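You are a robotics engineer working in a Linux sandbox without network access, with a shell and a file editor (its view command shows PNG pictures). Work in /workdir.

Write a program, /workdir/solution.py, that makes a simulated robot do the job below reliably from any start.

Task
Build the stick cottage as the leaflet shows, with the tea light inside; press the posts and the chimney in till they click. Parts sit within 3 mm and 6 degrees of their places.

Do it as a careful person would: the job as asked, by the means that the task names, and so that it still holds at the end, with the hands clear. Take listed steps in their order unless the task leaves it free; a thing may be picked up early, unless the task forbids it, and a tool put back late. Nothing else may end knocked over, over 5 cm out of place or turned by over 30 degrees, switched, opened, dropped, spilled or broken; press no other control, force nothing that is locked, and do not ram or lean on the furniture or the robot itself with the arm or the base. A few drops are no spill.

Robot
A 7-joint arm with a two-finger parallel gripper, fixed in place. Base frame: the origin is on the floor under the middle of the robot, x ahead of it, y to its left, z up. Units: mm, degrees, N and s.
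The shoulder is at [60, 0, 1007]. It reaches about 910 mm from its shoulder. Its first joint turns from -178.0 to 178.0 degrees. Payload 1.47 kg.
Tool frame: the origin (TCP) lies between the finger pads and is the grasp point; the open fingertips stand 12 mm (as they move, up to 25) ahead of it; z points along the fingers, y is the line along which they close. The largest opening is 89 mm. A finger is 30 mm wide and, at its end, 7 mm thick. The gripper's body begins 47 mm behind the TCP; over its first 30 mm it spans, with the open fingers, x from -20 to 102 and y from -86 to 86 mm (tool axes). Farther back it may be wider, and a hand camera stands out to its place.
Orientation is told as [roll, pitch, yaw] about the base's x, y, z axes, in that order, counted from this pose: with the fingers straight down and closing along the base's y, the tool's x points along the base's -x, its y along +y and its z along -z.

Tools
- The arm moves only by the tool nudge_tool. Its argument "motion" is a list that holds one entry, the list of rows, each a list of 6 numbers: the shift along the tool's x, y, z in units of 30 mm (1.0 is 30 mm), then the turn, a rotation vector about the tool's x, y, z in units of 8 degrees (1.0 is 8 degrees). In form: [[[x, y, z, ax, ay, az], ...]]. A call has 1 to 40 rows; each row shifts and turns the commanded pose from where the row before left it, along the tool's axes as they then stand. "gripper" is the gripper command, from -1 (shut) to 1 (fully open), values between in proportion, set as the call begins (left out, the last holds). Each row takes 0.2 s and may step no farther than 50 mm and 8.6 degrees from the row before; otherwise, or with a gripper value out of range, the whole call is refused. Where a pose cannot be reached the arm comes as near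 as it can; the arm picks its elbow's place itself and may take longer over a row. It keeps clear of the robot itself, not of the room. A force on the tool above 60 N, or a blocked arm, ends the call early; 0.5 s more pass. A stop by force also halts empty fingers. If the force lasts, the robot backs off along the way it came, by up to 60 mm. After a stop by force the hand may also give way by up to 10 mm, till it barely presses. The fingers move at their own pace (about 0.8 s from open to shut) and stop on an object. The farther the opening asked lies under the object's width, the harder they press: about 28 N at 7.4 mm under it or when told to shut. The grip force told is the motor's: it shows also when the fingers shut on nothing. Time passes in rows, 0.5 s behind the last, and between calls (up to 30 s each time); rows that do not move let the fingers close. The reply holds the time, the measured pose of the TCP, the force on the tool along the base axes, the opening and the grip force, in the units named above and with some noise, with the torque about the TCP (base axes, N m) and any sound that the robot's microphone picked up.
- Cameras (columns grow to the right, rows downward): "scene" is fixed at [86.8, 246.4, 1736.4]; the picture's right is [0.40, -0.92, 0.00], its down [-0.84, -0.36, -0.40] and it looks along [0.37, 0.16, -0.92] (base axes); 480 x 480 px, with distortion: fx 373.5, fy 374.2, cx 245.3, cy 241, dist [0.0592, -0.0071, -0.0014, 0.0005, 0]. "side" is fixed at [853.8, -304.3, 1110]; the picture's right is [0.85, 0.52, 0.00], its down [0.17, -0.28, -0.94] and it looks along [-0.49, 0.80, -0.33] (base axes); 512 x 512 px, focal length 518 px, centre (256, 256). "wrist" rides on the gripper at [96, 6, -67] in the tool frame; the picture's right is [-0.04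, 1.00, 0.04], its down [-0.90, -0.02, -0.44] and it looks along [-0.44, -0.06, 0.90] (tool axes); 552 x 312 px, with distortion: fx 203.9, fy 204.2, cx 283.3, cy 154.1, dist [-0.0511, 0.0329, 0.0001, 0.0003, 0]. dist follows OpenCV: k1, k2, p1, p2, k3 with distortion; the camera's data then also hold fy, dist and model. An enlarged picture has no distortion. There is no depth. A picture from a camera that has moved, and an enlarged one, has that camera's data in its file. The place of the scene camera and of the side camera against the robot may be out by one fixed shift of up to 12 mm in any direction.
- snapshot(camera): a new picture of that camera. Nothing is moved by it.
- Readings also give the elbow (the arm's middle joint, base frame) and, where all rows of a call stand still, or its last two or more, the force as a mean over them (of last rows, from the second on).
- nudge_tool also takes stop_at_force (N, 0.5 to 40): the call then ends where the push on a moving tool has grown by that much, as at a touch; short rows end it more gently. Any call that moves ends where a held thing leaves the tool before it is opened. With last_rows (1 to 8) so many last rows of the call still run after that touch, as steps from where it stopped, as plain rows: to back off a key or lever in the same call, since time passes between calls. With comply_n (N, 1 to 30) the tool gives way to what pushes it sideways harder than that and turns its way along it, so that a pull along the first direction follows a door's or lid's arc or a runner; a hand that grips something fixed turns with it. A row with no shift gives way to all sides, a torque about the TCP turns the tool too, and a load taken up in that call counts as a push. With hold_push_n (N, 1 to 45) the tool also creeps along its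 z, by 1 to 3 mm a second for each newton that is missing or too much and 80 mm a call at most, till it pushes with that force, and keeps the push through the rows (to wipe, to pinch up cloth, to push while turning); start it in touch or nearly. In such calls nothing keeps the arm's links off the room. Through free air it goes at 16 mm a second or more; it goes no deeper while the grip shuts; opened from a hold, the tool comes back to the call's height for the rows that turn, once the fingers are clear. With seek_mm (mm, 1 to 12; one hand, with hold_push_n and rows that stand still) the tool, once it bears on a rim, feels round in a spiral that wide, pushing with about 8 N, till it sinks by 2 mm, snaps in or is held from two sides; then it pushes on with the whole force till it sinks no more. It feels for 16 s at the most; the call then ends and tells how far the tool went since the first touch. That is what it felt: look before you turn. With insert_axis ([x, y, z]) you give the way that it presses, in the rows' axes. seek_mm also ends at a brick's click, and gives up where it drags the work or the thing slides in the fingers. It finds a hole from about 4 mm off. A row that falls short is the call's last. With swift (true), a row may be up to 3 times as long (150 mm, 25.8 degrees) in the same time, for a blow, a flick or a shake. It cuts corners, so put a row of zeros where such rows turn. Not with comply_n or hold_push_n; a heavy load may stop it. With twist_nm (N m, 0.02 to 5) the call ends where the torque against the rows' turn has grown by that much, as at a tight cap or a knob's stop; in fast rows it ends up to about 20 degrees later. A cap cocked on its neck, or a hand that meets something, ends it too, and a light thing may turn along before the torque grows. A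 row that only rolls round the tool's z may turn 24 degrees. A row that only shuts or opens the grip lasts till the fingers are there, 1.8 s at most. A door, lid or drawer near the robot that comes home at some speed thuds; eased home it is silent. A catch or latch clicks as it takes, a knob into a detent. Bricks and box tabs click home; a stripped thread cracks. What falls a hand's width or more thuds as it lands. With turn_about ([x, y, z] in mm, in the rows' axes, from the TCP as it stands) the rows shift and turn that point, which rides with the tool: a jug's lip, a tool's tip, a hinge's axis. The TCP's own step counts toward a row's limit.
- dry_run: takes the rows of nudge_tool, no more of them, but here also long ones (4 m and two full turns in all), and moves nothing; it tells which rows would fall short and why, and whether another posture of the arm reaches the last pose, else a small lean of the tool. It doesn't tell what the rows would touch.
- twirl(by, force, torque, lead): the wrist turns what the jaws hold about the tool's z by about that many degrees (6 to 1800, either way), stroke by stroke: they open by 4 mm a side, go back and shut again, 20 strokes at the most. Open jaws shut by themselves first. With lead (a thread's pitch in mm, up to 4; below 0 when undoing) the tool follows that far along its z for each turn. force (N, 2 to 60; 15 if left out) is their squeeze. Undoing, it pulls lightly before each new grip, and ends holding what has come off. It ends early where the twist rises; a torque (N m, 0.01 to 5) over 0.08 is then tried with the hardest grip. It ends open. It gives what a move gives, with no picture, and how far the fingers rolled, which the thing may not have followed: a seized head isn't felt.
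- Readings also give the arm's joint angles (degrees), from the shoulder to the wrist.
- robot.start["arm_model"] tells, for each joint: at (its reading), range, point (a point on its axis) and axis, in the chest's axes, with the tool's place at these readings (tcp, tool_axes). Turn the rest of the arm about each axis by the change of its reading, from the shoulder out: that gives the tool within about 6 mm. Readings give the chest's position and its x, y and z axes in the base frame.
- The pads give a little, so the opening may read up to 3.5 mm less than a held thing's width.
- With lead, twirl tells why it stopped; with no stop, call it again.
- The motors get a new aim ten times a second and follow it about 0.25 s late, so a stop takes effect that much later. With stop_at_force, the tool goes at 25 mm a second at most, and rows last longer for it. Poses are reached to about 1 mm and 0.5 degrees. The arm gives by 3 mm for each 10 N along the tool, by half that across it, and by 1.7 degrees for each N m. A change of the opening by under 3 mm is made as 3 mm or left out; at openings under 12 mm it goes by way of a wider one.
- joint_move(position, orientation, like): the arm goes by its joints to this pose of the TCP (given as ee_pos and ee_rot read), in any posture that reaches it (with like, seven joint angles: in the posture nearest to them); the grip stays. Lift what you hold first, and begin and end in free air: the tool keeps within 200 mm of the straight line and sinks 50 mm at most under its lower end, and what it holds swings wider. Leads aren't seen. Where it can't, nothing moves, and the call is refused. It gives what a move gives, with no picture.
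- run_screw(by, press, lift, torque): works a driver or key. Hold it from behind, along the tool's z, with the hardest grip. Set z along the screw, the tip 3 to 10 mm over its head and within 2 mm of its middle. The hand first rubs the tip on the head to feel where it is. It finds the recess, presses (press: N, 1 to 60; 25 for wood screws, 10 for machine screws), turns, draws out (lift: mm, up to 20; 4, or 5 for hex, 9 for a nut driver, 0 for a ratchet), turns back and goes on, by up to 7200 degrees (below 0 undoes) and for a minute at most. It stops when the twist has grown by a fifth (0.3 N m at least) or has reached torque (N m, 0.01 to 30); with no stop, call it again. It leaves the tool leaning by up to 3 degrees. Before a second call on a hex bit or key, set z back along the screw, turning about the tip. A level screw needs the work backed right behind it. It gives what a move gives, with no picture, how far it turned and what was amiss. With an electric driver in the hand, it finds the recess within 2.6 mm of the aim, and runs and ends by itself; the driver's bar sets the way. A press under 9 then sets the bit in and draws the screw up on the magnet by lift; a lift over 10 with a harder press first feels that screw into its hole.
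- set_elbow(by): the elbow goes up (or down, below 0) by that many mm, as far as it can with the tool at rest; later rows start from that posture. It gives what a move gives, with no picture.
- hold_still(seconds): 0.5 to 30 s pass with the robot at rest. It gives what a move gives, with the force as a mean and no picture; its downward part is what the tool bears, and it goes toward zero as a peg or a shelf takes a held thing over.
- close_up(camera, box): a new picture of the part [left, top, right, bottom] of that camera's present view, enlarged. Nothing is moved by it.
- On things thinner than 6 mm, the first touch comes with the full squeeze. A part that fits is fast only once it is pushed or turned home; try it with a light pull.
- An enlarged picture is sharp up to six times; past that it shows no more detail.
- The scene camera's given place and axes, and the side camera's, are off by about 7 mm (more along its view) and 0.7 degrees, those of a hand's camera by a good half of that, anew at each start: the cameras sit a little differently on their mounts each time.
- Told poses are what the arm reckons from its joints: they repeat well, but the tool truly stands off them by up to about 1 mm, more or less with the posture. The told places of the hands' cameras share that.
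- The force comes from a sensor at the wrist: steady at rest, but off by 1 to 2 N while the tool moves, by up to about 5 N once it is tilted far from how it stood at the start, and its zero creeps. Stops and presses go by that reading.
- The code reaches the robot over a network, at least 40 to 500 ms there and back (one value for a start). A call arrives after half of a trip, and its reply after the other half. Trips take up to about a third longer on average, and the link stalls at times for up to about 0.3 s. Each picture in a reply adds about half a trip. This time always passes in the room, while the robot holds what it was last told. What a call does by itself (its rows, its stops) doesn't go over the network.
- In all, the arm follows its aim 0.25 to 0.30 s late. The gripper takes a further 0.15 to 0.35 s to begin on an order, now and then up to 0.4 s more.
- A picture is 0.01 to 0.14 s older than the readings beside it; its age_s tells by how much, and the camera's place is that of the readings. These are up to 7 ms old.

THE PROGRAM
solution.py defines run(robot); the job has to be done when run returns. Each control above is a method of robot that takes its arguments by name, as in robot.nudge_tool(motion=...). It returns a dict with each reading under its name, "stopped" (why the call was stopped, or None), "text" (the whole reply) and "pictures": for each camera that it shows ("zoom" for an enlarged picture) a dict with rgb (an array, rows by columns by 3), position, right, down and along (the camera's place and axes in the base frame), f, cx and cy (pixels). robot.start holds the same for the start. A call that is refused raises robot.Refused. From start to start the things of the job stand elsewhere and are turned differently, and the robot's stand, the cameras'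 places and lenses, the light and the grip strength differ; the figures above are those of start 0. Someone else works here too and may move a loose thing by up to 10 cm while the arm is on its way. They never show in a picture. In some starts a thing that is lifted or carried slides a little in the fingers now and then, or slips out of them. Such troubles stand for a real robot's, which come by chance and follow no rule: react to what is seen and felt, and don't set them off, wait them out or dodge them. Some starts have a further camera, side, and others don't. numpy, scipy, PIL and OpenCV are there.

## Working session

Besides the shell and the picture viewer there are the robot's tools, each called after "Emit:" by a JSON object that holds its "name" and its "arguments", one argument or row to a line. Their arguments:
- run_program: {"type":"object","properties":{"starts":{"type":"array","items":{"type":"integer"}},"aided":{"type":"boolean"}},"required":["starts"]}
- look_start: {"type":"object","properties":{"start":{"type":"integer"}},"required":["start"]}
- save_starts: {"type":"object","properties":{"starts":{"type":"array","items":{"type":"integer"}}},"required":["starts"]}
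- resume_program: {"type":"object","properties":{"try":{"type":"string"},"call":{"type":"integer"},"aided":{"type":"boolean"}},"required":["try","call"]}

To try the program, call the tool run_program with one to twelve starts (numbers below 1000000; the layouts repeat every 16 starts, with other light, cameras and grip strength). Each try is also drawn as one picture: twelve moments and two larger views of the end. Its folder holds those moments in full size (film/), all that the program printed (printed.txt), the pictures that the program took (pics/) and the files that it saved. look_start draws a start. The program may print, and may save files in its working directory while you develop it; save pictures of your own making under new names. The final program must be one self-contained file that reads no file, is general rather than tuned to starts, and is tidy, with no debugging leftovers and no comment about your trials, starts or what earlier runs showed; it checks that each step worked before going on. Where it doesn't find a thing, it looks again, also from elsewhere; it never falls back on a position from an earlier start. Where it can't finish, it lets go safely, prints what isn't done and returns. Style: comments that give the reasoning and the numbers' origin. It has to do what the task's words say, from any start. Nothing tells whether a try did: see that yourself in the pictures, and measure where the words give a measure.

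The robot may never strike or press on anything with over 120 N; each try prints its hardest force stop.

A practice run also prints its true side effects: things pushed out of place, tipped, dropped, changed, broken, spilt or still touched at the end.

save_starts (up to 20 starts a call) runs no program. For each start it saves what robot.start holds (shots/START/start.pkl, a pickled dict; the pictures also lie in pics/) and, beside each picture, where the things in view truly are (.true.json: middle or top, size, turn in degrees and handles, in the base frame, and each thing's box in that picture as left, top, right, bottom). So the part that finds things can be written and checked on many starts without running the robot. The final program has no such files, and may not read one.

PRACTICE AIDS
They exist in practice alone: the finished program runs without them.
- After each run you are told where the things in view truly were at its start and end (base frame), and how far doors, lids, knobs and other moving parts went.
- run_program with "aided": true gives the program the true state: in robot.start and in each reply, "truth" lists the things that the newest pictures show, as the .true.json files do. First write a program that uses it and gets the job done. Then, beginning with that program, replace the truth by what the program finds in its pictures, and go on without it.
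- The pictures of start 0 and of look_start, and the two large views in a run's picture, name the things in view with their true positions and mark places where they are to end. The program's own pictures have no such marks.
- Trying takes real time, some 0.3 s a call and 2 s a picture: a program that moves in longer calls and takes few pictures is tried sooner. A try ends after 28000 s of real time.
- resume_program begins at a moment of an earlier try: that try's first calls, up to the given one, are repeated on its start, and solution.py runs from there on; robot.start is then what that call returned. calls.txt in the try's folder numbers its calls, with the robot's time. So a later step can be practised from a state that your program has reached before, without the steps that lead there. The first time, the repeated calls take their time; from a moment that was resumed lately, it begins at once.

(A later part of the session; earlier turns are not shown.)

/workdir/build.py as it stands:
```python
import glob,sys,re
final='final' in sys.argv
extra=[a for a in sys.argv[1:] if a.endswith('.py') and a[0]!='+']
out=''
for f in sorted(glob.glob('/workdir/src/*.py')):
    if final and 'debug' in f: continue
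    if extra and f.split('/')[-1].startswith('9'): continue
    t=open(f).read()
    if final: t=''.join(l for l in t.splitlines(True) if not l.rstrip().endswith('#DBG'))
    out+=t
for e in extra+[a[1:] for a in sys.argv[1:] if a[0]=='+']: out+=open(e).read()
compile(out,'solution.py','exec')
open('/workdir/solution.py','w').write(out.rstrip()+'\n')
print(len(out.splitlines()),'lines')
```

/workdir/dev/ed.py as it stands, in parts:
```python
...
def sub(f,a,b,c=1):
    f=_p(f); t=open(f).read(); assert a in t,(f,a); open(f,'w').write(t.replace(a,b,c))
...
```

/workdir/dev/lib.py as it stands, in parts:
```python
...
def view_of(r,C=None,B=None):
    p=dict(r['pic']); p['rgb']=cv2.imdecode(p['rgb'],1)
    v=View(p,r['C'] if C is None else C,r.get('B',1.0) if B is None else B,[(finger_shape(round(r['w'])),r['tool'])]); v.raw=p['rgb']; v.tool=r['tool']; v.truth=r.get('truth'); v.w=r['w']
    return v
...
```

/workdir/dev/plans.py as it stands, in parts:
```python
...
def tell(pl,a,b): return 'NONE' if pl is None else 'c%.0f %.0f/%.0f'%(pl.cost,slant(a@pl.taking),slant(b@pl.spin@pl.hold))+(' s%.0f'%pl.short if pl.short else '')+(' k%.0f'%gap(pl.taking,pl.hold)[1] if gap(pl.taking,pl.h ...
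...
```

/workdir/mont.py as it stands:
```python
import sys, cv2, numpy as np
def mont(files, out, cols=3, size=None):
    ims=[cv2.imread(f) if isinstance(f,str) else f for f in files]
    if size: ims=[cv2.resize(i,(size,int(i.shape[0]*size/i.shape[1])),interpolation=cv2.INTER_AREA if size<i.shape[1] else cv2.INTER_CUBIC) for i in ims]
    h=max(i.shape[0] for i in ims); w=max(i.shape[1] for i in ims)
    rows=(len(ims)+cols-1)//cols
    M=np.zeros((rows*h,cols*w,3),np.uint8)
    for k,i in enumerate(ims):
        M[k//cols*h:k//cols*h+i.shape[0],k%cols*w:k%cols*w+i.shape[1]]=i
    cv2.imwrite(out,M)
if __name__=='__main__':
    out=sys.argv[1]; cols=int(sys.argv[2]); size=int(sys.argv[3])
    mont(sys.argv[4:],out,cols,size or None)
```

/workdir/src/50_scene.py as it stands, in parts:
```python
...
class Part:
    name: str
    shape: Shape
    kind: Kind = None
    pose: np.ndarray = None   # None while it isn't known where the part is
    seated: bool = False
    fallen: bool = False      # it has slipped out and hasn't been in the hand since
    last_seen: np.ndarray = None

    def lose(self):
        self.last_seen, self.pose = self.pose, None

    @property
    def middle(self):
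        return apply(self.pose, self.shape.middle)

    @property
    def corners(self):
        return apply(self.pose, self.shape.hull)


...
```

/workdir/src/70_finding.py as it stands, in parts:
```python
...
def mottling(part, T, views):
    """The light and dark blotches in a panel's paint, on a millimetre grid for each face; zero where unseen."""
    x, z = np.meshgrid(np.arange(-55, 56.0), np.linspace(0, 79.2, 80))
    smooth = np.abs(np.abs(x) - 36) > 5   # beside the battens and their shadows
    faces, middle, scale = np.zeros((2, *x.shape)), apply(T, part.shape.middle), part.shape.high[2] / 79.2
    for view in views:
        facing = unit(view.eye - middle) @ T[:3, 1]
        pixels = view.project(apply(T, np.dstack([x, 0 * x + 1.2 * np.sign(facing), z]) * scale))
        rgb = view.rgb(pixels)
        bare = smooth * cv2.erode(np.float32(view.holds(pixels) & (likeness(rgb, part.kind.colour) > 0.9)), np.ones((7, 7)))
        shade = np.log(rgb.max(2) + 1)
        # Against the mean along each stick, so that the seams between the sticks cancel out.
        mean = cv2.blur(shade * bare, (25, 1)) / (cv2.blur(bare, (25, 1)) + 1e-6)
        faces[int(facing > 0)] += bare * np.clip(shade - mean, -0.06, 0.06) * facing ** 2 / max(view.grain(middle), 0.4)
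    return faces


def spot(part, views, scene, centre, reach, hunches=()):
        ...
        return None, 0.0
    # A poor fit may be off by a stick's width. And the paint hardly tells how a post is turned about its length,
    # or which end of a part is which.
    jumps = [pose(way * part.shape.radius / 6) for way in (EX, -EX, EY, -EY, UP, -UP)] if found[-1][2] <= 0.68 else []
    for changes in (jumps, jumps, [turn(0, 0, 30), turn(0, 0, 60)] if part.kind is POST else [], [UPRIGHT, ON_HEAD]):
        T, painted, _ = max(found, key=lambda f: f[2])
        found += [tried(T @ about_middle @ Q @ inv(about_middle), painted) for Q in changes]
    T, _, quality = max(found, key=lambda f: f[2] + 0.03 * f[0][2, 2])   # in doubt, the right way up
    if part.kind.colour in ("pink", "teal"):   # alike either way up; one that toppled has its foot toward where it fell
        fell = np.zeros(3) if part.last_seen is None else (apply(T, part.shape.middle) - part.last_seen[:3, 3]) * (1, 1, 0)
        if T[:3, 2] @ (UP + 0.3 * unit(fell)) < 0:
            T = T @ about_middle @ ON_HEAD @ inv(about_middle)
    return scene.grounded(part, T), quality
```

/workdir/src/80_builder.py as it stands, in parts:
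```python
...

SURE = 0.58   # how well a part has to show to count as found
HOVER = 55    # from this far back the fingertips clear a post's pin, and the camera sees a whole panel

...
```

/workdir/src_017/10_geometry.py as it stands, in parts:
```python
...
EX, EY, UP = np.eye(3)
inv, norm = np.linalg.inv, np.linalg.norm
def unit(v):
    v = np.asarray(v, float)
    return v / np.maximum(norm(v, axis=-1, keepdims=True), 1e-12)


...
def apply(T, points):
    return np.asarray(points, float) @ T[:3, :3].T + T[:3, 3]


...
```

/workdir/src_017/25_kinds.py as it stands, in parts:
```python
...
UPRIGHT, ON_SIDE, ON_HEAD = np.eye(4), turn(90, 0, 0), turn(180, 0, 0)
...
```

```bash
cd /workdir && cat src/60_setup.py src/75_planning.py; cat dev/refind.py
```

```text
# ----------------------------------------------------------------------------
# Finding the baseboard, and setting the wrist camera right on it.
# ----------------------------------------------------------------------------

USUAL_SCALE = 0.955   # a first guess only: kits differ by a few percent


def largest_patch(view, colour):
    contours = cv2.findContours(np.uint8(likeness(view.rgb(), colour) > 0.5), cv2.RETR_EXTERNAL, cv2.CHAIN_APPROX_NONE)[0]
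    return max(contours, key=cv2.contourArea)[:, 0].astype(float) if contours else None


def spot_baseboard(view, shape):
    """The baseboard's pose from one view that shows all of it, or None."""
    patch = largest_patch(view, "green")
    if patch is None or len(patch) < 100:
        return None
    # Laid on any level plane the patch is a rectangle; its size there tells how far down the true plane is.
    level = view.on_level(patch, view.eye[2] - 300)
    middle, sides, yaw = cv2.minAreaRect(level[:, :2].astype(np.float32))
    stretch = np.sum((shape.high - shape.low)[:2]) / max(sum(sides), 1)
    middle = view.eye + (np.array([*middle, view.eye[2] - 300]) - view.eye) * stretch
    fits = [fit(shape, pose(middle) @ turn(0, 0, yaw + quarter), [view], slack=(10, 10, 20, 1, 1, 5),
                reaches=(8, 4, 2, 1)) for quarter in (0, 90, 180, 270)]
    T, share = max(fits, key=lambda f: f[1])
    return T if share > 0.65 else None


def find_baseboard(arm):
    """Look down from high up: first toward the green that the scene camera shows, then all round."""
    size = arm.robot.start["pictures"]["scene"]["rgb"].shape
    overview = View(arm.robot.close_up(camera="scene", box=[0, 0, size[1], size[0]])["pictures"]["zoom"])
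    patch = largest_patch(overview, "green")
    pixel = overview.size / 2 if patch is None else patch.mean(0)
    toward = heading(overview.on_level(pixel, arm.shoulder[2] - 260)[0] - arm.shoulder)   # at about a table's height
    shape = baseboard_shape(USUAL_SCALE)
    for aside, reach in itertools.product((0, -35, 35, -70, 70), (440, 330)):
        azimuth = toward + aside
        place = arm.shoulder + turn(0, 0, azimuth)[:3, 0] * reach + 120 * UP
        T = pose(place, hand_facing(azimuth)) @ turn(0, 20, 0)   # tipped so that the camera looks down
        if (q := arm.posture(T)) is None:
            continue
        try:
            arm.swing(T, q)
        except NoWay:
            continue
        view = arm.enlarge()
        if (found := spot_baseboard(view, shape)) is not None:
            scene = Scene(pose(found[:3, 3]) @ turn(0, 0, heading(found[:3, 0])), USUAL_SCALE)
            arm.balance = colour_balance(view, scene)
            return scene
    raise Mishap("the baseboard is nowhere to be seen")


def colour_balance(view, scene):
    """Gains that give the kit board beside the baseboard its own bluish grey, as it shows next to white."""
    spots = [(x, y, 0) for x in range(-135, 136, 9) for y in range(-153, 154, 9) if abs(x) > 108 or y < -105]
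    pixels = view.project(apply(scene.kit, np.array(spots) * scene.scale))
    colours = view.rgb(pixels[view.holds(pixels)][None])[0]
    return np.array([0.935, 1, 1.04]) / np.median(colours / np.maximum(colours[:, 1:2], 1), axis=0)


def feel_lawn(pilot):
    """The baseboard's height, by a light touch with the shut fingertips where a picture shows bare lawn."""
    arm, scene = pilot.arm, pilot.scene
    view = arm.look(scene.base.corners)
    spots = apply(scene.base.pose, np.array([(0, 75, 0), (55, 28, 0), (-55, 28, 0)]) * scene.scale)
    bare = likeness(view.rgb(view.project(spots[:, None] + lathe((7, 0), (14, 0), (21, 0)))), "green").mean(1)
    spot = spots[bare.argmax()]
    T = pose(spot + fingertip(0) * UP, hand_facing(pilot.outward(spot)))
    pilot.go(raised(T, 130), opening=0)
    arm.move(raised(T, 10))
    if not arm.move(raised(T, -8), step=2, touch=3):
        raise Mishap("the baseboard isn't felt where it is seen")
    height = arm.tool[2, 3] - fingertip(0)
    arm.move(raised(T, 130))
    return height


def calibrate(arm, guess):
    """The wrist camera's told place is some 4 mm out, and the sockets allow little more than 1. Views of
    the baseboard from all round and one touch give its true place, the baseboard's pose and the kit's scale."""
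    pilot, shape, rough = Pilot(arm, guess), guess.base.shape, guess.base.pose
    outward, matches = pilot.outward(rough[:3, 3]), []
    # Turning the hand shows where the camera sits on it; shifting it unturned, sideways and up, shows the scale.
    # The distances keep the fingertips over the tallest parts, which aren't located yet.
    for facing, aside, elevation, distance in (
            (0, 180, 80, 430), (-110, 180, 70, 430), (-110, 180, 55, 300), (-110, -50, 50, 310), (0, -90, 50, 310),
            (0, 180, 58, 300), (0, 0, 65, 260), (0, 90, 50, 310), (110, 50, 50, 310), (110, 180, 55, 300),
            (110, 180, 70, 430)):
        if not pilot.view_from(rough[:3, 3], outward + aside, elevation, distance, facing=outward + facing):
            continue
        view = arm.look(guess.base.corners, 18)
        T = spot_baseboard(view, shape)
        if T is not None:
            line = outline(view, shape, T, spacing=4)
            found, quality = find_edges(view, line, T, 2)
            matches.append((view, line, found, quality * view.grain(T[:3, 3])))
    if len(matches) < 5:
        raise Mishap("the baseboard shows too badly to measure it")
    # Unknowns, with how far each may be expected off: the baseboard's pose, the camera's, the scale,
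    # and for each view what the arm's reckoning of its own pose is out by.
    spread = np.r_[30, 30, 30, 0.01, 0.01, 5, 4, 4, 4, 0.5, 0.5, 0.5, 0.05, ([0.4] * 3 + [0.06] * 3) * len(matches)]

    def misses(x, height):
        T, correction, rows = nudged(rough, x[:6]), nudged(np.eye(4), x[6:12]), []
        for (view, line, found, weight), error in zip(matches, x[13:].reshape(-1, 6)):
            view.camera = nudged(view.told, error) @ correction
            points = apply(T if height is None else raised(T, height - T[2, 3]), line.points * (1 + x[12]))
            rows.append(np.sum((view.project(points) - found) * line.normals, axis=1) * weight)
        return np.r_[np.arcsinh(np.concatenate(rows) / 0.5), x / spread]   # false edges count for less

    def solve(x, height=None):
        x = least_squares(misses, x, x_scale=spread, args=(height,), ftol=1e-5).x
        if height is not None:
            x[2] = height - rough[2, 3]
        note('calibration', x[:13], 'scale', str(USUAL_SCALE * (1 + x[12]))[:6], 'mad', 0.3 * np.median(np.abs(misses(x, height))))  #DBG
        arm.correction = nudged(np.eye(4), x[6:12])
        return x, Scene(nudged(rough, x[:6]), USUAL_SCALE * (1 + x[12]))

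    x, seen = solve(np.zeros(len(spread)))
    return solve(x, feel_lawn(Pilot(arm, seen)))[1]


# ----------------------------------------------------------------------------
# Choosing how to take a part so that the same hold can put it where it belongs.
# ----------------------------------------------------------------------------

PAD_HALF_WIDTH = 15.5
LEAST_ROOM = 1.2    # between the hand and other things
FLOOR_ROOM = 0.4    # under the fingertips; should they touch, the arm gives
DEPTHS = (8, 5, 3, 2, 1.4, 1)   # how far within a pad's edge a part may be held where there is no room for more
LEAN = 13.0         # of a panel left on a post: it then stands even at a friction of 0.15
EASY = 55.0         # the cost up to which a plan needs no second thought; standing a part up costs about 35


@dataclass
class Plan:
    taking: np.ndarray   # the tool's pose in the part's frame as the fingers close
    hold: np.ndarray     # the same once the part has turned to the pads
    approach: float      # the opening with which the hand comes
    width: float         # of the part between the pads
    spin: np.ndarray     # which of the part's like-looking turns goes to the goal
    short: float         # how far over the goal the hand has to let go
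    release: float       # the opening with which it leaves
    cost: float


def backed_off(tool, distance):
    """The tool drawn back from a part, as nearly upward as the fingers on both sides of it allow."""
    across = tool[:3, 1]
    away = unit(UP - across[2] * across) if abs(across[2]) < 0.7 else -tool[:3, 2]
    return pose(away * distance) @ tool


def levelled(part, T):
    """The same pose for a round part, but spun so that its y is level."""
    if part.kind.folds != ROUND or abs(T[2, 2]) > 0.99:
        return T
    return T @ turn(0, 0, heading(T[2, :3]))


def pad_places(grip, width):
    """Where on the pads the anchor may lie: arrays of the cost, and of the tool's shift from the anchor."""
    costs, shifts = [], []
    for bite, inset, side in itertools.product({grip.bite, *DEPTHS}, (PAD_HALF_WIDTH, 11, *DEPTHS), (1, -1)):
        if grip.least <= bite <= grip.bite and inset >= max(grip.least, min(bite, 3)) and side * inset > -PAD_HALF_WIDTH:
            costs.append(grip.cost + 40 * (1 / (bite + 1) - 1 / (grip.bite + 1) + 1 / (inset + 1) - 1 / (PAD_HALF_WIDTH + 1)))
            shifts.append(shift(side * (PAD_HALF_WIDTH - inset), 0, bite - fingertip(width)))
    return np.array(costs), np.array(shifts)


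@lru_cache(maxsize=1)
def holds(part, scale):
    """Arrays of cost, width, askew, taking and hold, with a row for each grip, side of approach and place on the pads."""
    rows = []
    for grip in part.kind.grips:
        anchor, edgewise = np.array(grip.anchor) * scale, grip.width > 50
        for askew in range(-grip.askew, grip.askew + 1, 6 if edgewise else 3):
            width = grip.width * scale * np.cos(np.radians(askew * edgewise))
            costs, shifts = pad_places(grip, width)
            if askew and not edgewise:   # a part that has yet to turn needs the full bite
                costs, shifts = (a[shifts[:, 2, 3] == shifts[:, 2, 3].max()] for a in (costs, shifts))
            for swing in range(-165, 181, 15):
                ahead = turn(*grip.axis * swing)[:3, :3] @ (EY if grip.axis[2] else -UP)
                square = pose(anchor, np.c_[np.cross(grip.axis, ahead), grip.axis, ahead])
                taking, hold = square @ turn(askew, 0, 0), square
                if edgewise:   # it stays askew, so the hand goes deeper until both edges are on the pads
                    deeper = EY * np.sign(ahead[1]) * width / 2 * abs(np.tan(np.radians(askew)))
                    taking = hold = pose(anchor) @ turn(*np.cross(grip.axis, EY) * askew) @ pose(deeper - anchor) @ square
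                # The camera looks at the pads from 49 degrees off the fingers; end on, it can't tell how a part has tipped.
                blind = part.kind.wobble and abs((square @ turn(0, -49, 0))[2, 2]) > 0.92
                rows.append((costs + 1.5 * abs(askew) + 25 * blind, 0 * costs + width, 0 * costs + askew,
                             taking @ shifts, hold @ shifts))
    return [np.concatenate(column) for column in zip(*rows)]


def slant(tool):
    return np.degrees(np.arccos(np.clip(-tool[..., 2, 2], -1, 1)))


def slant_cost(tool):
    """A hand that lies nearly flat brings the wrist close to the table and to the robot's stand."""
    return slant(tool) ** 2 / 150 + 0.7 * np.maximum(slant(tool) - 60, 0)


def strain(joints):
    """A cost for a wrist turned near its end or near straight, and for an elbow near straight or folded."""
    return (0.2 * max(0, abs(joints[6]) - 135) + 0.3 * max(0, 20 - joints[5])
            + 0.3 * max(0, 55 - joints[3], joints[3] - 150))


class Planner:
    def __init__(self, arm, scene, part, shunned=()):
        self.arm, self.scene, self.part = arm, scene, part
        self.shunned = shunned   # tool poses that have been tried in vain
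        self.points = scene.obstacles(part)
        self.spins = np.array(part.kind.spins)
        self.berths, self.postures = {}, {}

    def is_shunned(self, tool):
        return any(distance < 25 and turned < 12 for distance, turned in (gap(tool, T) for T in self.shunned))

    def berth(self, tool, width, spare):
        """If the hand has room at this pose to open and to leave upward: (cost, opening)."""
        if (key := (tool.round(1).tobytes(), spare)) in self.berths:
            return self.berths[key]
        options = []
        if self.scene.floor_room(tool, width) >= FLOOR_ROOM and not self.is_shunned(tool):
            hand = apply(tool, hand_boxes(round(FULL_OPENING))[2])
            near = between(self.points, hand.min(0) - 25, hand.max(0) + 25)
            for play in (2, 3, 0.7 * spare, spare):   # on each side of the part
                opening = np.clip(width + 2 * play, 12, FULL_OPENING)   # the fingers get to less than 12 mm only by way of more
                if self.scene.floor_room(tool, opening) < FLOOR_ROOM or room(near, tool, opening, 3) < LEAST_ROOM:
                    break
                free = min(room(near, backed_off(tool, d), opening, 8) for d in (0, 10, 20, 35, 55, 80))
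                if free < LEAST_ROOM:
                    break
                options.append((40 * (1 / free - 1 / 8) + 40 * (1 / play - 1 / spare), opening))
        return self.berths.setdefault(key, min(options, default=None))

    def posture(self, tool, hold, guided):
        """Joint angles for this pose if the arm can also lift the part from there, or None. Far out it has to lean
        for that: a groove's 0.6 mm of play allow 0.7 degrees at the bottom and 4 at its mouth, so far up."""
        q = None
        for height, lean in ((130, 12), (guided, 4), (0, 0.7)):
            T = self.arm.eased(raised(tool, height), inv(hold))
            if gap(T, tool)[1] > lean:
                return None
            if (key := ((T[:3] * (10, 10, 10, 0.1)).round() + 0.0).tobytes()) not in self.postures:
                self.postures[key] = self.arm.posture(T)
            if (q := self.postures[key]) is None:
                return None
        return q

    def possible(self, tools, widths, most_slant, most_roll):
        """A quick sieve for an array of tool poses (holds by spins): within reach, and the fingertips over the floor."""
        can = (slant(tools) < most_slant) & (np.abs(tools[..., 2, 1]) < np.sin(np.radians(most_roll))) & self.arm.reaches(tools)
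        for x, side in itertools.product((-PAD_HALF_WIDTH, PAD_HALF_WIDTH), (-1, 1)):
            width = widths[np.nonzero(can)[0]]
            corner = np.c_[0 * width + x, side * (width / 2 + 6.5), fingertip(width), 0 * width + 1]
            tips = np.einsum("nij,nj->ni", tools[can][:, :3], corner)
            can[can] = tips[:, 2] - self.scene.floor(tips, spread=2.0) >= FLOOR_ROOM
        return can

    def plan(self, start, goal, may_drop, dearest=np.inf):
        """The cheapest way to bring the part from one pose to another in one hold, or None.
        An upright hand, a full bite, room all round and joints far from their ends are cheap."""
        starts, goals = levelled(self.part, start) @ self.spins, levelled(self.part, goal) @ self.spins
        costs, widths, askews, takings, holdings = holds(self.part, self.scene.scale)
        picks, places = starts @ takings[:, None], goals @ holdings[:, None]
        can_pick, can_place = self.possible(picks, widths, 80, 62), self.possible(places, widths, 92, 26)
        if self.scene.in_holder(self.part, start):   # there it can't turn to the pads
            can_pick[np.abs(askews) > 3] = False
        least = costs + sum(np.where(can, slant_cost(T), np.inf).min(1) for can, T in ((can_pick, picks), (can_place, places)))
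        best, drops = None, [short for short in (0, 1.5, 3, 6, 12, 24, 48) if short <= may_drop]
        for i in np.argsort(least):
            if least[i] >= dearest - 2:
                break
            width, taking, hold = widths[i], takings[i], holdings[i]
            takes = [(T, *berth) for T in picks[i, can_pick[i]] if (berth := self.berth(T, width, 9))]
            if not takes or room(self.part.shape.skin, hold, width + 8, 2) < 1:   # the part itself may be in the way
                continue
            puts = []
            for end in goals[can_place[i]]:
                for short in drops:
                    if berth := self.berth(raised(end @ hold, short), width, 5):
                        puts.append((end, short, *berth))
                        break
            for (T, take_cost, approach), (end, short, put_cost, release) in itertools.product(takes, puts):
                total = costs[i] + slant_cost(T) + slant_cost(end @ hold) + take_cost + put_cost + 3 * np.sqrt(short)
                if (total > dearest or (q := self.posture(T, hold, 20)) is None
                        or (p := self.posture(end @ hold, hold, may_drop + 6)) is None):
                    continue
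                total += strain(q) + strain(p) + np.abs(q - p).max() / 60
                if total < dearest:
                    spun, dearest = inv(start) @ T @ inv(taking), total
                    best = Plan(spun @ taking, spun @ hold, approach, width, inv(goal) @ end @ inv(spun), short, release, total)
        return best

    def free_spots(self, count=2):
        """Level places at an easy reach with the most room round them."""
        scene, reach = self.scene, self.part.shape.radius + 8
        x, y = (a.ravel() for a in np.meshgrid(np.arange(-420, 421, 15.0), np.arange(-120, 121, 15.0)))
        spots = apply(scene.kit, np.c_[x, y, 0 * x])
        spots = spots[(scene.floor(spots, reach) == scene.levels[1]) & (scene.floor(spots, -reach) == scene.levels[1])]
        tall = self.points[self.points[:, 2] > scene.levels[1] + 22]
        free, airy = (cKDTree(points[:, :2]).query(spots[:, :2])[0] for points in (self.points, tall))
        merit = np.minimum(free, reach + 20) + 0.4 * np.minimum(airy, 150) - 0.1 * np.abs(norm(spots - self.arm.shoulder, axis=1) - 600)
        merit[free < reach] = -np.inf
        while count and merit.size and merit.max() > -np.inf:
            yield (best := spots[merit.argmax()])
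            merit[norm(spots - best, axis=1) < 120], count = -np.inf, count - 1

    def waystations(self):
        """Poses in which the part can be put down safely: in a free holder, or lying on the kit board."""
        part = self.part
        yield from self.scene.free_holders(part) if part.kind.steady else self.leaning_poses()
        for at, rest, yaw in itertools.product(self.free_spots(), part.kind.steady, (0, 45, -45, 90, -90, 135, -135, 180)):
            T = turn(0, 0, heading(at - self.arm.shoulder) - 90 + yaw) @ rest @ pose(-part.shape.middle)
            if not (yaw and rest is UPRIGHT and part.kind.folds == ROUND):
                yield pose(at - UP * apply(T, part.shape.hull)[:, 2].min()) @ T

    def leaning_poses(self):
        """A panel is too thin to stand free, and its holders have no lead-in. It is stood on its end instead and
        leant on a post like a ladder, which any hold can do and from where it can be taken by its faces."""
        scene, shape = self.scene, self.part.shape
        posts = [p.pose for p in scene.parts if p.kind is POST and p.seated]
        foot = shift(0, -(8 + 84 * np.tan(np.radians(LEAN))) * scene.scale - 3, 0)   # 2 mm clear until it is let go
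        for post, side, end in itertools.product(posts[::-1], (0, 90, -90), (90, -90)):
            T = pose(post[:3, 3], scene.base.pose[:3, :3]) @ turn(0, 0, side) @ foot @ turn(-LEAN, 0, 0)
            T = T @ shift(0, 0, shape.high[0]) @ turn(0, end, 0) @ pose(-shape.middle)
            if scene.fits_at(self.part, T, margin=0.5):
                yield T

    def detour(self, start, goal, may_drop, direct_cost=np.inf, stops=2):
        """Where no one hold will do well: a place to put the part down and take it anew, and the plan to get there."""
        best, dearest, stations = None, 1.3 * direct_cost, []
        for station in self.waystations():
            if onward := self.plan(station, goal, may_drop, min(direct_cost - 15, 2 * EASY)):
                stations.append((onward.cost, station))
        stations.sort(key=lambda option: option[0])
        for onward_cost, station in stations:
            if there := self.plan(start, station, 3, dearest - onward_cost):
                best, dearest = (station, there), there.cost + onward_cost
        for _, station in stations[:2] if dearest == np.inf and stops > 1 else ():
            best = best or self.detour(start, station, 3, stops=stops - 1)
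        return best

    def drags(self):
        """Level shifts that take the part farther into the open without running it into anything, the best first."""
        scene, part = self.scene, self.part
        skin = apply(part.pose, part.shape.skin[::3])
        near, tall = cKDTree(self.points), cKDTree(self.points[self.points[:, 2] > scene.levels[1] + 22, :2])

        def snags(points):
            return np.sum((near.query(points, distance_upper_bound=3)[0] < 3) | (points[:, 2] < scene.floor(points) - 2))

        options, at_first = [], snags(skin)
        for way, length in itertools.product([turn(0, 0, a)[:3, 0] for a in range(0, 360, 15)], (45, 80, 120)):
            end = skin + way * length
            if scene.in_work_area(end.mean(0)[None], -35)[0]:
                snagged = sum(max(0, snags(skin + way * d) - at_first) for d in range(5, length + 1, 5))
                airy = np.minimum(tall.query(end[:, :2])[0], 80).mean()
                options.append((3 * np.sqrt(snagged) - airy + 0.1 * abs(norm(end.mean(0) - self.arm.shoulder) - 600), way * length))
        return [by for _, by in sorted(options, key=lambda option: option[0])]

    def drag(self):
        """For a part that the open hand can't get at: a pose in which the shut fingertips rest on it, and the shift
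        by which they can draw it along. None if there is no such pose."""
        part, skin = self.part, apply(self.part.pose, self.part.shape.skin)
        skin = skin[part.shape.depth(apply(inv(part.pose), skin + 2 * UP)) > 0.8]   # its upper side
        spots = skin[np.argsort(norm(skin - part.middle, axis=1))[::len(skin) // 25 + 1]]
        touches = []
        for lean, at, side in itertools.product((0, 25, -25, 45), spots, range(0, 360, 30)):
            T = pose(at, hand_facing(side)) @ turn(0, lean, 0) @ shift(np.sign(lean) * PAD_HALF_WIDTH, 0, -fingertip(0))
            if (len(touches) < 60 and not self.is_shunned(T) and self.scene.floor_room(T, 0) > FLOOR_ROOM
                    and all(room(self.points, raised(T, height), 0, 3) > 2 for height in range(0, 100, 6))
                    and self.posture(T, np.eye(4), 20) is not None):
                touches.append(T)
        for by, T in itertools.product(self.drags()[:20], touches):
            if all(room(self.points, P, 0, 3) > 2 and self.scene.floor_room(P, 0) > FLOOR_ROOM and self.arm.reaches(P)
                   for P in line_to(T, pose(by) @ T, 6) + line_to(pose(by) @ T, pose(by + 60 * UP) @ T, 6)):
                return T, by
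        return None


# refind.py [-v] run:start[:max] ... replay the first look of each search
import sys,re; sys.path.insert(0,'/workdir/dev')
import lib
from lib import *
lib.VERBOSE='-v' in sys.argv
IM=[]
def searches(d):
    n=0; prev=False; k=0
    for l in open(d+'/log.txt'):
        m=re.match(r' +pic (\d+)',l)
        if m: n=int(m.group(1)); k+=1
        if l.startswith(('MISHAP','spotted')): first=n+1; prev=False
        m=re.match(r'searched ([a-z ]+) (-?[\d.]+)',l)
        if m:
            if not prev: yield m.group(1),float(m.group(2)),max(first,n-15),n
            prev=float(m.group(2))<.58; first=n+1
for a in [a for a in sys.argv[1:] if a[0]!='-']:
    n,s,*only=map(int,a.split(':')); d=rundir(n,s); R=records(d); P=[r for r in R if r['what']=='pic']; out=[]
    for name,q0,i,j in list(searches(d))[:12]:
        if only and j not in only: continue
        S=[r for r in R if r['what'] in('plan','hold') and r['at']<=i]
        if not S or j<i: continue
        if '-m' in sys.argv: j+=32
        r=S[-1]; sc=scene_of(d); sc.base.pose=[r for r in S if 'base' in r][-1]['base']
        for p,T in zip(sc.parts,r['poses']): p.pose=T
        part=sc.parts[r['index']]; part.lose(); V=[view_of(p) for p in P[i:j+1]]
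        A=sum(np.eye(3)-np.outer(v.tool[:3,:3]@[-.44,-.06,.9],v.tool[:3,:3]@[-.44,-.06,.9]) for v in V); c=np.linalg.lstsq(A,sum((np.eye(3)-np.outer(v.tool[:3,:3]@[-.44,-.06,.9],v.tool[:3,:3]@[-.44,-.06,.9]))@v.eye for v in V),rcond=None)[0]
        if '-s' in sys.argv:
            tt=min([t for t in truths(P[i:j+1]) if t['name']==TN[name]],key=lambda t:-min(norm(t['centre']-p.middle) for p in sc.parts if p.pose is not None)); x=np.array(tt['centre']); print(i,j,part.name,apply(inv(sc.kit),c),apply(inv(sc.kit),x),tt['tilt'])
            for v in sorted([v for v in V if v.holds(v.project(x),10)],key=lambda v:v.grain(x))[:3]:
                cue=paint_cue(v,part,sc); IM.append(np.hstack([v.raw[...,::-1],np.dstack([cue[...,1]//3,cue[...,0],cue[...,0]])])[::2,::2])
        t0=time.time(); T,q=spot(part,V,sc,c,260); TT=truths(P[i:j+1]); o='%s@%d %.2f>%.2f'%(name[:2],j,q0,q)
        if T is not None and any(t['name']==TN[name] for t in TT):
            e,y,tl,tt=versus(part,T,TT)
            if (norm(e)>4 and name!='roof') or abs(tl-tt)>5: o+=' BAD(%.0f t%.0f/%d)'%(norm(e),tl,tt)
        else: o+=' unseen'
        if 'BAD' in o or q<.62 or abs(q-q0)>.06 or only: out.append(o)
        else: out.append('.')
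    print(a,' '.join(out),flush=True)
if IM: mont([np.ascontiguousarray(i) for i in IM],'/workdir/v/show.png',3)
```

```bash
cd /workdir && export OMP_NUM_THREADS=1 OPENBLAS_NUM_THREADS=1 && cat dev/ed.py && python3 - <<'E'
import sys; sys.path.insert(0,'dev')
from ed import *
sub('70_finding','''    """The light and dark blotches in a panel's paint, on a millimetre grid for each face; zero where unseen."""''','''    """The light and dark blotches in a panel's paint, on a millimetre grid; zero where unseen. Both faces have the same."""''')
sub('70_finding','faces, middle, scale = np.zeros((2, *x.shape)),','pattern, middle, scale = np.zeros(x.shape),')
sub('70_finding','faces[int(facing > 0)] += bare','pattern += bare')
sub('70_finding','''    return faces

''','''    return pattern


def upended(part, T, views):
    """Whether a panel without a door, whose outline is the same either way up, has its foot where the pose has its top.
    It is first seen standing in its holder; after a fall, the blotches noted then tell."""
    if part.blotches is None:
        return T[2, 2] < 0

    def match(a, b):
        return np.sum(a * b) / (norm(a[b != 0]) * norm(b[a != 0]) + 1e-9)

    seen = mottling(part, T, views)
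    return np.argmax([match(part.blotches, seen[::rows, ::columns]) for rows in (1, -1) for columns in (1, -1)]) > 1

''')
sub('70_finding','''    if part.kind.colour in ("pink", "teal"):   # alike either way up; one that toppled has its foot toward where it fell
        fell = np.zeros(3) if part.last_seen is None else (apply(T, part.shape.middle) - part.last_seen[:3, 3]) * (1, 1, 0)
        if T[:3, 2] @ (UP + 0.3 * unit(fell)) < 0:
            T = T @ about_middle @ ON_HEAD @ inv(about_middle)
''','''    if part.kind.colour in ("pink", "teal"):
        if upended(part, T, views):
            T = T @ about_middle @ ON_HEAD @ inv(about_middle)
        if part.blotches is None and quality >= SURE:
            part.blotches = mottling(part, T, views)
''')
sub('70_finding','''# ----------------------------------------------------------------------------


def paint_cue''','''# ----------------------------------------------------------------------------

SURE = 0.58   # how well a part has to show to count as found


def paint_cue''')
sub('80_builder','SURE = 0.58   # how well a part has to show to count as found\nHOVER = 55    #','HOVER = 55   #')
sub('50_scene','''    last_seen: np.ndarray = None
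''','''    last_seen: np.ndarray = None
    blotches: np.ndarray = None
''')
E
python3 build.py; cat dev/lib.py | head -60; ls runs | tail -20
```

```text
def _p(f): return '/workdir/'+(f if f.endswith('.py') else 'src/%s.py'%f)
def sub(f,a,b,c=1):
    f=_p(f); t=open(f).read(); assert a in t,(f,a); open(f,'w').write(t.replace(a,b,c))
def cut(f,a,b,new):
    f=_p(f); t=open(f).read(); i=t.index(a); j=len(t) if b is None else t.index(b,i+1); open(f,'w').write(t[:i]+new+t[j:])
2087 lines
import glob,pickle,sys,os,time
sys.path.insert(0,'/workdir')
from mont import mont
for _f in sorted(glob.glob('/workdir/src/[1-8]*.py')): exec(compile(open(_f).read(),_f,'exec'))
np.set_printoptions(suppress=True,linewidth=200,precision=2)
def draw(view,things,others=(),k=2,im=None,all_edges=False,col=(255,0,0)):
    if im is None: im=cv2.resize(np.clip(view.rgb(),0,255).astype(np.uint8)[...,::-1],None,fx=k,fy=k,interpolation=cv2.INTER_CUBIC)
    for i,(sh,T) in enumerate(things):
        o=outline(view,sh,T,list(others)+things[:i]+things[i+1:],spacing=3)
        for p in view.project(apply(T,o.points)):
            q=(p+.5)*k-.5; cv2.circle(im,(int(round(q[0])),int(round(q[1]))),1 if k>1 else 0,col,-1)
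    return im
def records(d):
    out=[]
    with open(d+'/log.pkl','rb') as f:
        while True:
            try: out.append(pickle.load(f))
            except EOFError: break
    if int(d.split('/')[-1][:3])<=17:
        O=[0,1,2,3,4,5,11,12,6,7,8,9,10]
        for r in out:
            for k in ('poses','seated'):
                if k in r: r[k]=[r[k][i] for i in O]
            if 'index' in r: r['index']=O.index(r['index'])
    return out
def view_of(r,C=None,B=None):
    p=dict(r['pic']); p['rgb']=cv2.imdecode(p['rgb'],1)
    v=View(p,r['C'] if C is None else C,r.get('B',1.0) if B is None else B,[(finger_shape(round(r['w'])),r['tool'])]); v.raw=p['rgb']; v.tool=r['tool']; v.truth=r.get('truth'); v.w=r['w']
    return v
def rundir(n,s): return '/workdir/runs/%03d_start%d'%(n,s)
def pics(d): return [r for r in records(d) if r['what']=='pic']
def scene_of(d):
    r=[r for r in records(d) if r['what']=='scene'][0]; return Scene(r['base'],r['scale'])
def truths(P):
    out={}
    for p in P:
        for t in p.get('truth') or []:
            k=[k for k in out if k[0]==t['name'] and norm(np.subtract(k[1],t['centre']))<4]
            if not k: out[(t['name'],tuple(t['centre']))]=t
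    return list(out.values())
TN={'roof':'stick roof','plain wall':'plain wall panel','window panel':'window panel','door panel':'door panel','chimney':'chimney','tea light':'battery tea light','post':'grooved post','fence':'picket fence'}
def versus(part,T,TT):
    c=apply(T,part.shape.middle); t=min([t for t in TT if t['name']==TN[part.name]],key=lambda t:norm(c-t['centre']))
    per=360/part.kind.folds
    return c-t['centre'],(heading(T[:3,0])-t['yaw']+per/2)%per-per/2,angle(T[:3,2],UP),t['tilt']
def set_truth(sc,TT):
    used=[]
    for part in sc.parts:
        t=[t for t in TT if t['name']==TN[part.name] and t not in used][0]; used.append(t); part.pose=pose(t['centre'])@turn(0,0,t['yaw'])@pose(-part.shape.middle)
class Fake:
    class Refused(Exception): pass
    def __init__(s,d):
        r=[r for r in records(d) if r['what']=='scene'][0]; s.start=dict(r['start'],pictures={'wrist':r['lens']})
def state(d,k=-1):
    R=records(d); r=[r for r in R if r['what']=='plan'][k]; sc=scene_of(d); sc.base.pose=r['base']
    for p,T,s in zip(sc.parts,r['poses'],r['seated']): p.pose=T; p.seated=s
    return Arm(Fake(d)),sc,sc.parts[r['index']],r['goal']
def holds_of(d):
    R=records(d); P=[r for r in R if r['what']=='pic']
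    return [(r,P[r['at']-1]) for r in R if r['what']=='hold']
016_start104
016_start109
016_start98
016_start99
017_start200
017_start201
017_start202
017_start203
017_start204
017_start205
017_start206
017_start207
017_start208
017_start209
017_start210
017_start211
018_start207
018_start208
018_start209
018_start211
```

```bash
cd /workdir && export OMP_NUM_THREADS=1 OPENBLAS_NUM_THREADS=1 && python3 - <<'E'
import sys; sys.path.insert(0,'dev')
from ed import *
sub('dev/refind.py','''        if '-s' in sys.argv:
''','''        if part.kind.colour in ('pink','teal'):
            k=[x for x in R if x['what']=='scene'][0]['at']; part.blotches=mottling(part,[x for x in R if x['what']=='plan'][0]['poses'][r['index']],[view_of(p) for p in P[k:k+32]])
        elif '-p' in sys.argv: continue
        if '-s' in sys.argv:
''')
E
(timeout 560 python3 dev/refind.py -p 16:104 16:101 18:207 > /tmp/a.txt 2>&1 &) ; timeout 560 python3 dev/refind.py -p 18:211 15:107 18:208 18:209; sleep 5; cat /tmp/a.txt
```

```text
18:211 . . .
15:107 .
18:208 . . . . wi@429 0.75>0.83 wi@445 0.77>0.84 .
18:209 . .
16:104 . wi@166 0.69>0.76
16:101 . .
18:207 . . .
```

```bash
cd /workdir && cp -r src src_019 && python3 build.py +dev/drop.py && cat dev/sm.py dev/lg.py
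```

```text
2120 lines
# summary of a run: mishaps and final truth against the seats
import sys; sys.path.insert(0,'/workdir/dev')
from lib import *
import re
SE={'grooved post':[(x,y,41,0,90) for x,y in SOCKETS],'battery tea light':[(0,28,10.5,0,1)],'plain wall panel':[(0,88,39.6,0,180)],'window panel':[(x,28,39.6,90,180) for x in(-60,60)],'door panel':[(0,-32,39.6,0,180)],'stick roof':[(0,28,119.5,0,180)],'chimney':[(0,28,162.5,0,1)],'picket fence':[(x,y,11.5,0,180) for x,y in SLOTS]}
for d in sorted(glob.glob('/workdir/runs/%03d_start*'%int(sys.argv[1])),key=lambda d:int(d.split('start')[1])):
    s=int(d.split('start')[1])
    if len(sys.argv)>2 and str(s) not in sys.argv[2:]: continue
    if not os.path.exists(d+'/log.txt'): continue
    L=open(d+'/log.txt').read().splitlines(); out=[]; step=''
    for l in L:
        m=re.match(r' +\.(\d+) t(\d+)',l)
        if m: call,t=m.groups()
        if l.startswith('STEP'): step=l[5:9]
        if l.startswith('MISHAP') and ('left the tool' in l or 'DROPPED' in l): out.append('%s@%s:%s'%(step,call,'DROP' if 'DROPPED' in l else 'SLIP'))
        elif l.startswith('MISHAP'): out.append('%s@%s:%s'%(step,call,l[7:75]))
        if l.startswith('SLID') and not (out and out[-1].startswith(step+'@'+call)): out.append('%s@%s:SLID'%(step,call))
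        if l.startswith('PLAN') and ' False ' in l: out.append(step+':detour')
        if l.startswith('lowered') and float(l.replace('[',' ').replace(']',' ').split()[3])>3.5: out.append('%s@%s:rim'%(step,call))
        if l.startswith('searched'): out.append('s%s'%re.search(r'-?\d\.\d\d',l).group())
        if 'heard' in l and 'snap' not in l and 'thud' not in l: out.append('%s@%s:%s'%(step,call,l[l.index('heard')+8:]))
        if re.match(r'\w*\.?\w*(Error|Hopeless|NoWay|Mishap|Refused)',l): out.append('!! '+l[:110])
    res=''
    try:
        R=records(d); P=[r for r in R if r['what']=='pic']; sc=scene_of(d); TT=P[-1]['truth']
        if TT:
            b=[t for t in TT if t['name']=='garden baseboard']; B=sc.base.pose.copy()
            if b: res='creep %.1f '%norm(b[0]['centre'][:2]-B[:2,3]); B[:2,3]=b[0]['centre'][:2]
            e=[(min(norm(apply(B,np.array(q[:3])*sc.scale)-t['centre']) for q in SE[t['name']]),t['tilt'],t['name']) for t in TT if t['name'] in SE]
            res+='n%d worst %.1f %s tilt %d'%(len(e),max(e)[0],max(e)[2][-5:],max(x[1] for x in e))
    except Exception as ex: res=repr(ex)[:40]
    print('%d(L%d) t%s snaps %d %s %s|'%(s,s%16,t,sum('snap' in l for l in L),'BUILT' if 'is built' in open(d+'/printed.txt').read() else 'FAIL',res),'; '.join(out)[:1500])
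# usage: lg.py run_start pattern occurrence before after   (compact call lines)
import sys,re,glob
L=open(glob.glob('/workdir/runs/'+sys.argv[1])[0]+'/log.txt').read().splitlines()
L=[l for l in L if 'cand' not in l]
i=[i for i,l in enumerate(L) if re.search(sys.argv[2],l)][int(sys.argv[3])]
for l in L[max(0,i-int(sys.argv[4])):i+1+int(sys.argv[5])]:
    if '-q' not in sys.argv: l=re.sub(r' q \[.*?\]','',l)
    l=re.sub(r'stopped in row (\d+): the force on the tool changed by as much as was asked.*','TOUCH',l)
    print(re.sub(r' +',' ',l).replace(', ',' ')[:260])
```

Emit:
{"name": "run_program", "arguments": {
  "starts": [300,301,302,303],
  "aided": true
}}

```text
start 300: the program ran to its end; ended at 2454 s after 1636 calls; force stops 0; side effects: none; picture: runs/019_start300/film.png
truly, at the start (base frame, mm): plain wall panel middle [203.0, 613.0, 780.0], turned -41.0 degrees; window panel middle [96.0, 706.0, 780.0], turned -41.0 degrees; window panel middle [136.0, 535.0, 780.0], turned -41.0 degrees; door panel middle [11.0, 635.0, 780.0], turned -122.0 degrees; battery tea light middle [416.0, 156.0, 761.0], turned -58.0 degrees; stick roof middle [501.0, 322.0, 777.0], turned 132.0 degrees; picket fence middle [484.0, 123.0, 765.0], turned 139.0 degrees; picket fence middle [546.0, 177.0, 765.0], turned 134.0 degrees; grooved post middle [110.0, 410.0, 792.0], turned -38.0 degrees; grooved post middle [23.0, 458.0, 792.0], turned -41.0 degrees; grooved post middle [5.0, 504.0, 794.0], turned 139.0 degrees; grooved post middle [-39.0, 542.0, 794.0], turned 139.0 degrees; chimney middle [224.0, 287.0, 751.0], turned 177.0 degrees; garden baseboard middle [291.0, 426.0, 751.0], turned -41.0 degrees; cottage kit board middle [279.0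, 412.0, 748.0], turned -41.0 degrees; leaflet middle [481.0, 649.0, 865.0], turned -38.0 degrees
truly, at the end (base frame, mm): plain wall panel middle [344.0, 489.0, 795.0], turned -40.0 degrees; window panel middle [264.0, 483.0, 795.0], turned -130.0 degrees; window panel middle [351.0, 409.0, 795.0], turned -130.0 degrees; door panel middle [271.0, 404.0, 795.0], turned -41.0 degrees; battery tea light middle [308.0, 447.0, 769.0], turned -60.0 degrees; stick roof middle [473.0, 329.0, 777.0], turned -35.0 degrees; picket fence middle [484.0, 123.0, 765.0], turned 139.0 degrees; picket fence middle [546.0, 177.0, 765.0], turned 134.0 degrees; grooved post middle [301.0, 526.0, 797.0], turned -130.0 degrees; grooved post middle [387.0, 453.0, 797.0], turned -41.0 degrees; grooved post middle [228.0, 440.0, 797.0], turned 140.0 degrees; grooved post middle [314.0, 366.0, 797.0], turned -131.0 degrees; chimney middle [224.0, 287.0, 751.0], turned 177.0 degrees; garden baseboard middle [290.0, 426.0, 751.0], turned -40.0 degrees; cottage kit board middle [279.0, 412.0, 748.0], turned -41.0 degrees; leaflet middle [486.0, 652.0, 865.0], turned -39.0 degrees

start 301: the program ran to its end; ended at 1598 s after 1081 calls; force stops 0; side effects: none; picture: runs/019_start301/film.png
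truly, at the start (base frame, mm): plain wall panel middle [450.0, 407.0, 776.0], turned -57.0 degrees; window panel middle [369.0, 531.0, 776.0], turned -57.0 degrees; window panel middle [359.0, 347.0, 776.0], turned -57.0 degrees; door panel middle [277.0, 488.0, 776.0], turned 8.0 degrees; battery tea light middle [465.0, -75.0, 755.0], turned -97.0 degrees; stick roof middle [631.0, 47.0, 772.0], turned -52.0 degrees; picket fence middle [591.0, -169.0, 760.0], turned 123.0 degrees; picket fence middle [653.0, -110.0, 760.0], turned 116.0 degrees; grooved post middle [288.0, 229.0, 788.0], turned -68.0 degrees; grooved post middle [270.0, 286.0, 788.0], turned 107.0 degrees; grooved post middle [218.0, 354.0, 790.0], turned -57.0 degrees; grooved post middle [185.0, 406.0, 790.0], turned -57.0 degrees; chimney middle [484.0, -120.0, 745.0], turned -127.0 degrees; garden baseboard middle [484.0, 193.0, 744.0], turned -57.0 degrees; cottage kit board middle [468.0, 182.0, 742.0], turned -57.0 degrees
truly, at the end (base frame, mm): plain wall panel middle [558.0, 241.0, 791.0], turned -57.0 degrees; window panel middle [476.0, 258.0, 791.0], turned -147.0 degrees; window panel middle [541.0, 159.0, 791.0], turned 33.0 degrees; door panel middle [458.0, 175.0, 791.0], turned -57.0 degrees; battery tea light middle [512.0, 223.0, 768.0], turned -165.0 degrees; stick roof middle [508.0, 209.0, 871.0], turned -56.0 degrees; picket fence middle [437.0, 100.0, 764.0], turned -56.0 degrees; picket fence middle [381.0, 185.0, 764.0], turned 122.0 degrees; grooved post middle [525.0, 290.0, 793.0], turned -146.0 degrees; grooved post middle [590.0, 191.0, 793.0], turned 33.0 degrees; grooved post middle [426.0, 225.0, 793.0], turned -57.0 degrees; grooved post middle [491.0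, 126.0, 793.0], turned -147.0 degrees; chimney middle [508.0, 209.0, 914.0], turned -119.0 degrees; cottage kit board middle [468.0, 182.0, 742.0], turned -57.0 degrees; garden baseboard middle [485.0, 193.0, 744.0], turned -57.0 degrees
The cottage is built.

start 302: the program ran to its end; ended at 1767 s after 1271 calls; force stops 0; side effects: none; picture: runs/019_start302/film.png
truly, at the start (base frame, mm): plain wall panel middle [247.0, 574.0, 784.0], turned -42.0 degrees; window panel middle [139.0, 671.0, 784.0], turned -42.0 degrees; window panel middle [176.0, 495.0, 784.0], turned -42.0 degrees; door panel middle [51.0, 574.0, 784.0], turned 180.0 degrees; battery tea light middle [469.0, 172.0, 764.0], turned -138.0 degrees; stick roof middle [526.0, 279.0, 780.0], turned -113.0 degrees; picket fence middle [522.0, 66.0, 769.0], turned 138.0 degrees; picket fence middle [587.0, 137.0, 769.0], turned 138.0 degrees; grooved post middle [130.0, 387.0, 798.0], turned -42.0 degrees; grooved post middle [86.0, 427.0, 798.0], turned -42.0 degrees; grooved post middle [41.0, 467.0, 798.0], turned -42.0 degrees; grooved post middle [-3.0, 507.0, 798.0], turned -42.0 degrees; chimney middle [521.0, 16.0, 754.0], turned -84.0 degrees; garden baseboard middle [332.0, 380.0, 754.0], turned -42.0 degrees; cottage kit board middle [319.0, 366.0, 751.0], turned -42.0 degrees; leaflet middle [537.0, 588.0, 879.0], turned -36.0 degrees
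truly, at the end (base frame, mm): plain wall panel middle [415.0, 504.0, 748.0], turned 141.0 degrees; window panel middle [307.0, 439.0, 800.0], turned -132.0 degrees; window panel middle [392.0, 362.0, 800.0], turned -132.0 degrees; door panel middle [310.0, 358.0, 800.0], turned 138.0 degrees; battery tea light middle [350.0, 401.0, 773.0], turned -103.0 degrees; stick roof middle [349.0, 401.0, 877.0], turned -42.0 degrees; picket fence middle [235.0, 349.0, 773.0], turned 138.0 degrees; picket fence middle [309.0, 282.0, 773.0], turned 137.0 degrees; grooved post middle [345.0, 482.0, 801.0], turned -41.0 degrees; grooved post middle [431.0, 405.0, 801.0], turned -43.0 degrees; grooved post middle [268.0, 396.0, 801.0], turned -42.0 degrees; grooved post middle [353.0, 319.0, 801.0], turned -132.0 degrees; chimney middle [349.0, 401.0, 919.0], turned 123.0 degrees; cottage kit board middle [319.0, 366.0, 751.0], turned -42.0 degrees; garden baseboard middle [331.0, 381.0, 754.0], turned -42.0 degrees
The cottage is built.

start 303: the program ran to its end; ended at 2018 s after 1474 calls; force stops 0; side effects: none; picture: runs/019_start303/film.png
truly, at the start (base frame, mm): plain wall panel middle [553.0, 513.0, 780.0], turned -52.0 degrees; window panel middle [466.0, 624.0, 780.0], turned -52.0 degrees; window panel middle [482.0, 437.0, 780.0], turned 106.0 degrees; door panel middle [369.0, 570.0, 780.0], turned 47.0 degrees; battery tea light middle [574.0, 114.0, 760.0], turned -84.0 degrees; stick roof middle [724.0, 126.0, 776.0], turned 31.0 degrees; picket fence middle [706.0, -14.0, 765.0], turned 112.0 degrees; picket fence middle [789.0, 18.0, 765.0], turned 131.0 degrees; grooved post middle [415.0, 328.0, 792.0], turned 121.0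 degrees; grooved post middle [374.0, 400.0, 793.0], turned -52.0 degrees; grooved post middle [338.0, 445.0, 793.0], turned -52.0 degrees; grooved post middle [286.0, 513.0, 792.0], turned 56.0 degrees; chimney middle [803.0, -90.0, 742.0], turned 174.0 degrees
truly, at the end (base frame, mm): plain wall panel middle [667.0, 364.0, 795.0], turned -52.0 degrees; window panel middle [589.0, 374.0, 795.0], turned -142.0 degrees; window panel middle [658.0, 285.0, 795.0], turned -142.0 degrees; door panel middle [579.0, 295.0, 795.0], turned -52.0 degrees; battery tea light middle [623.0, 329.0, 769.0], turned -47.0 degrees; stick roof middle [622.0, 330.0, 870.0], turned 128.0 degrees; picket fence middle [504.0, 300.0, 769.0], turned 128.0 degrees; picket fence middle [564.0, 223.0, 769.0], turned -52.0 degrees; grooved post middle [633.0, 408.0, 796.0], turned 127.0 degrees; grooved post middle [702.0, 320.0, 796.0], turned -52.0 degrees; grooved post middle [544.0, 339.0, 796.0], turned -52.0 degrees; grooved post middle [613.0, 251.0, 796.0], turned 38.0 degrees; chimney middle [622.0, 330.0, 911.0], turned -24.0 degrees; cottage kit board middle [587.0, 302.0, 748.0], turned -52.0 degrees; garden baseboard middle [602.0, 313.0, 750.0], turned -52.0 degrees
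The cottage is built.
```

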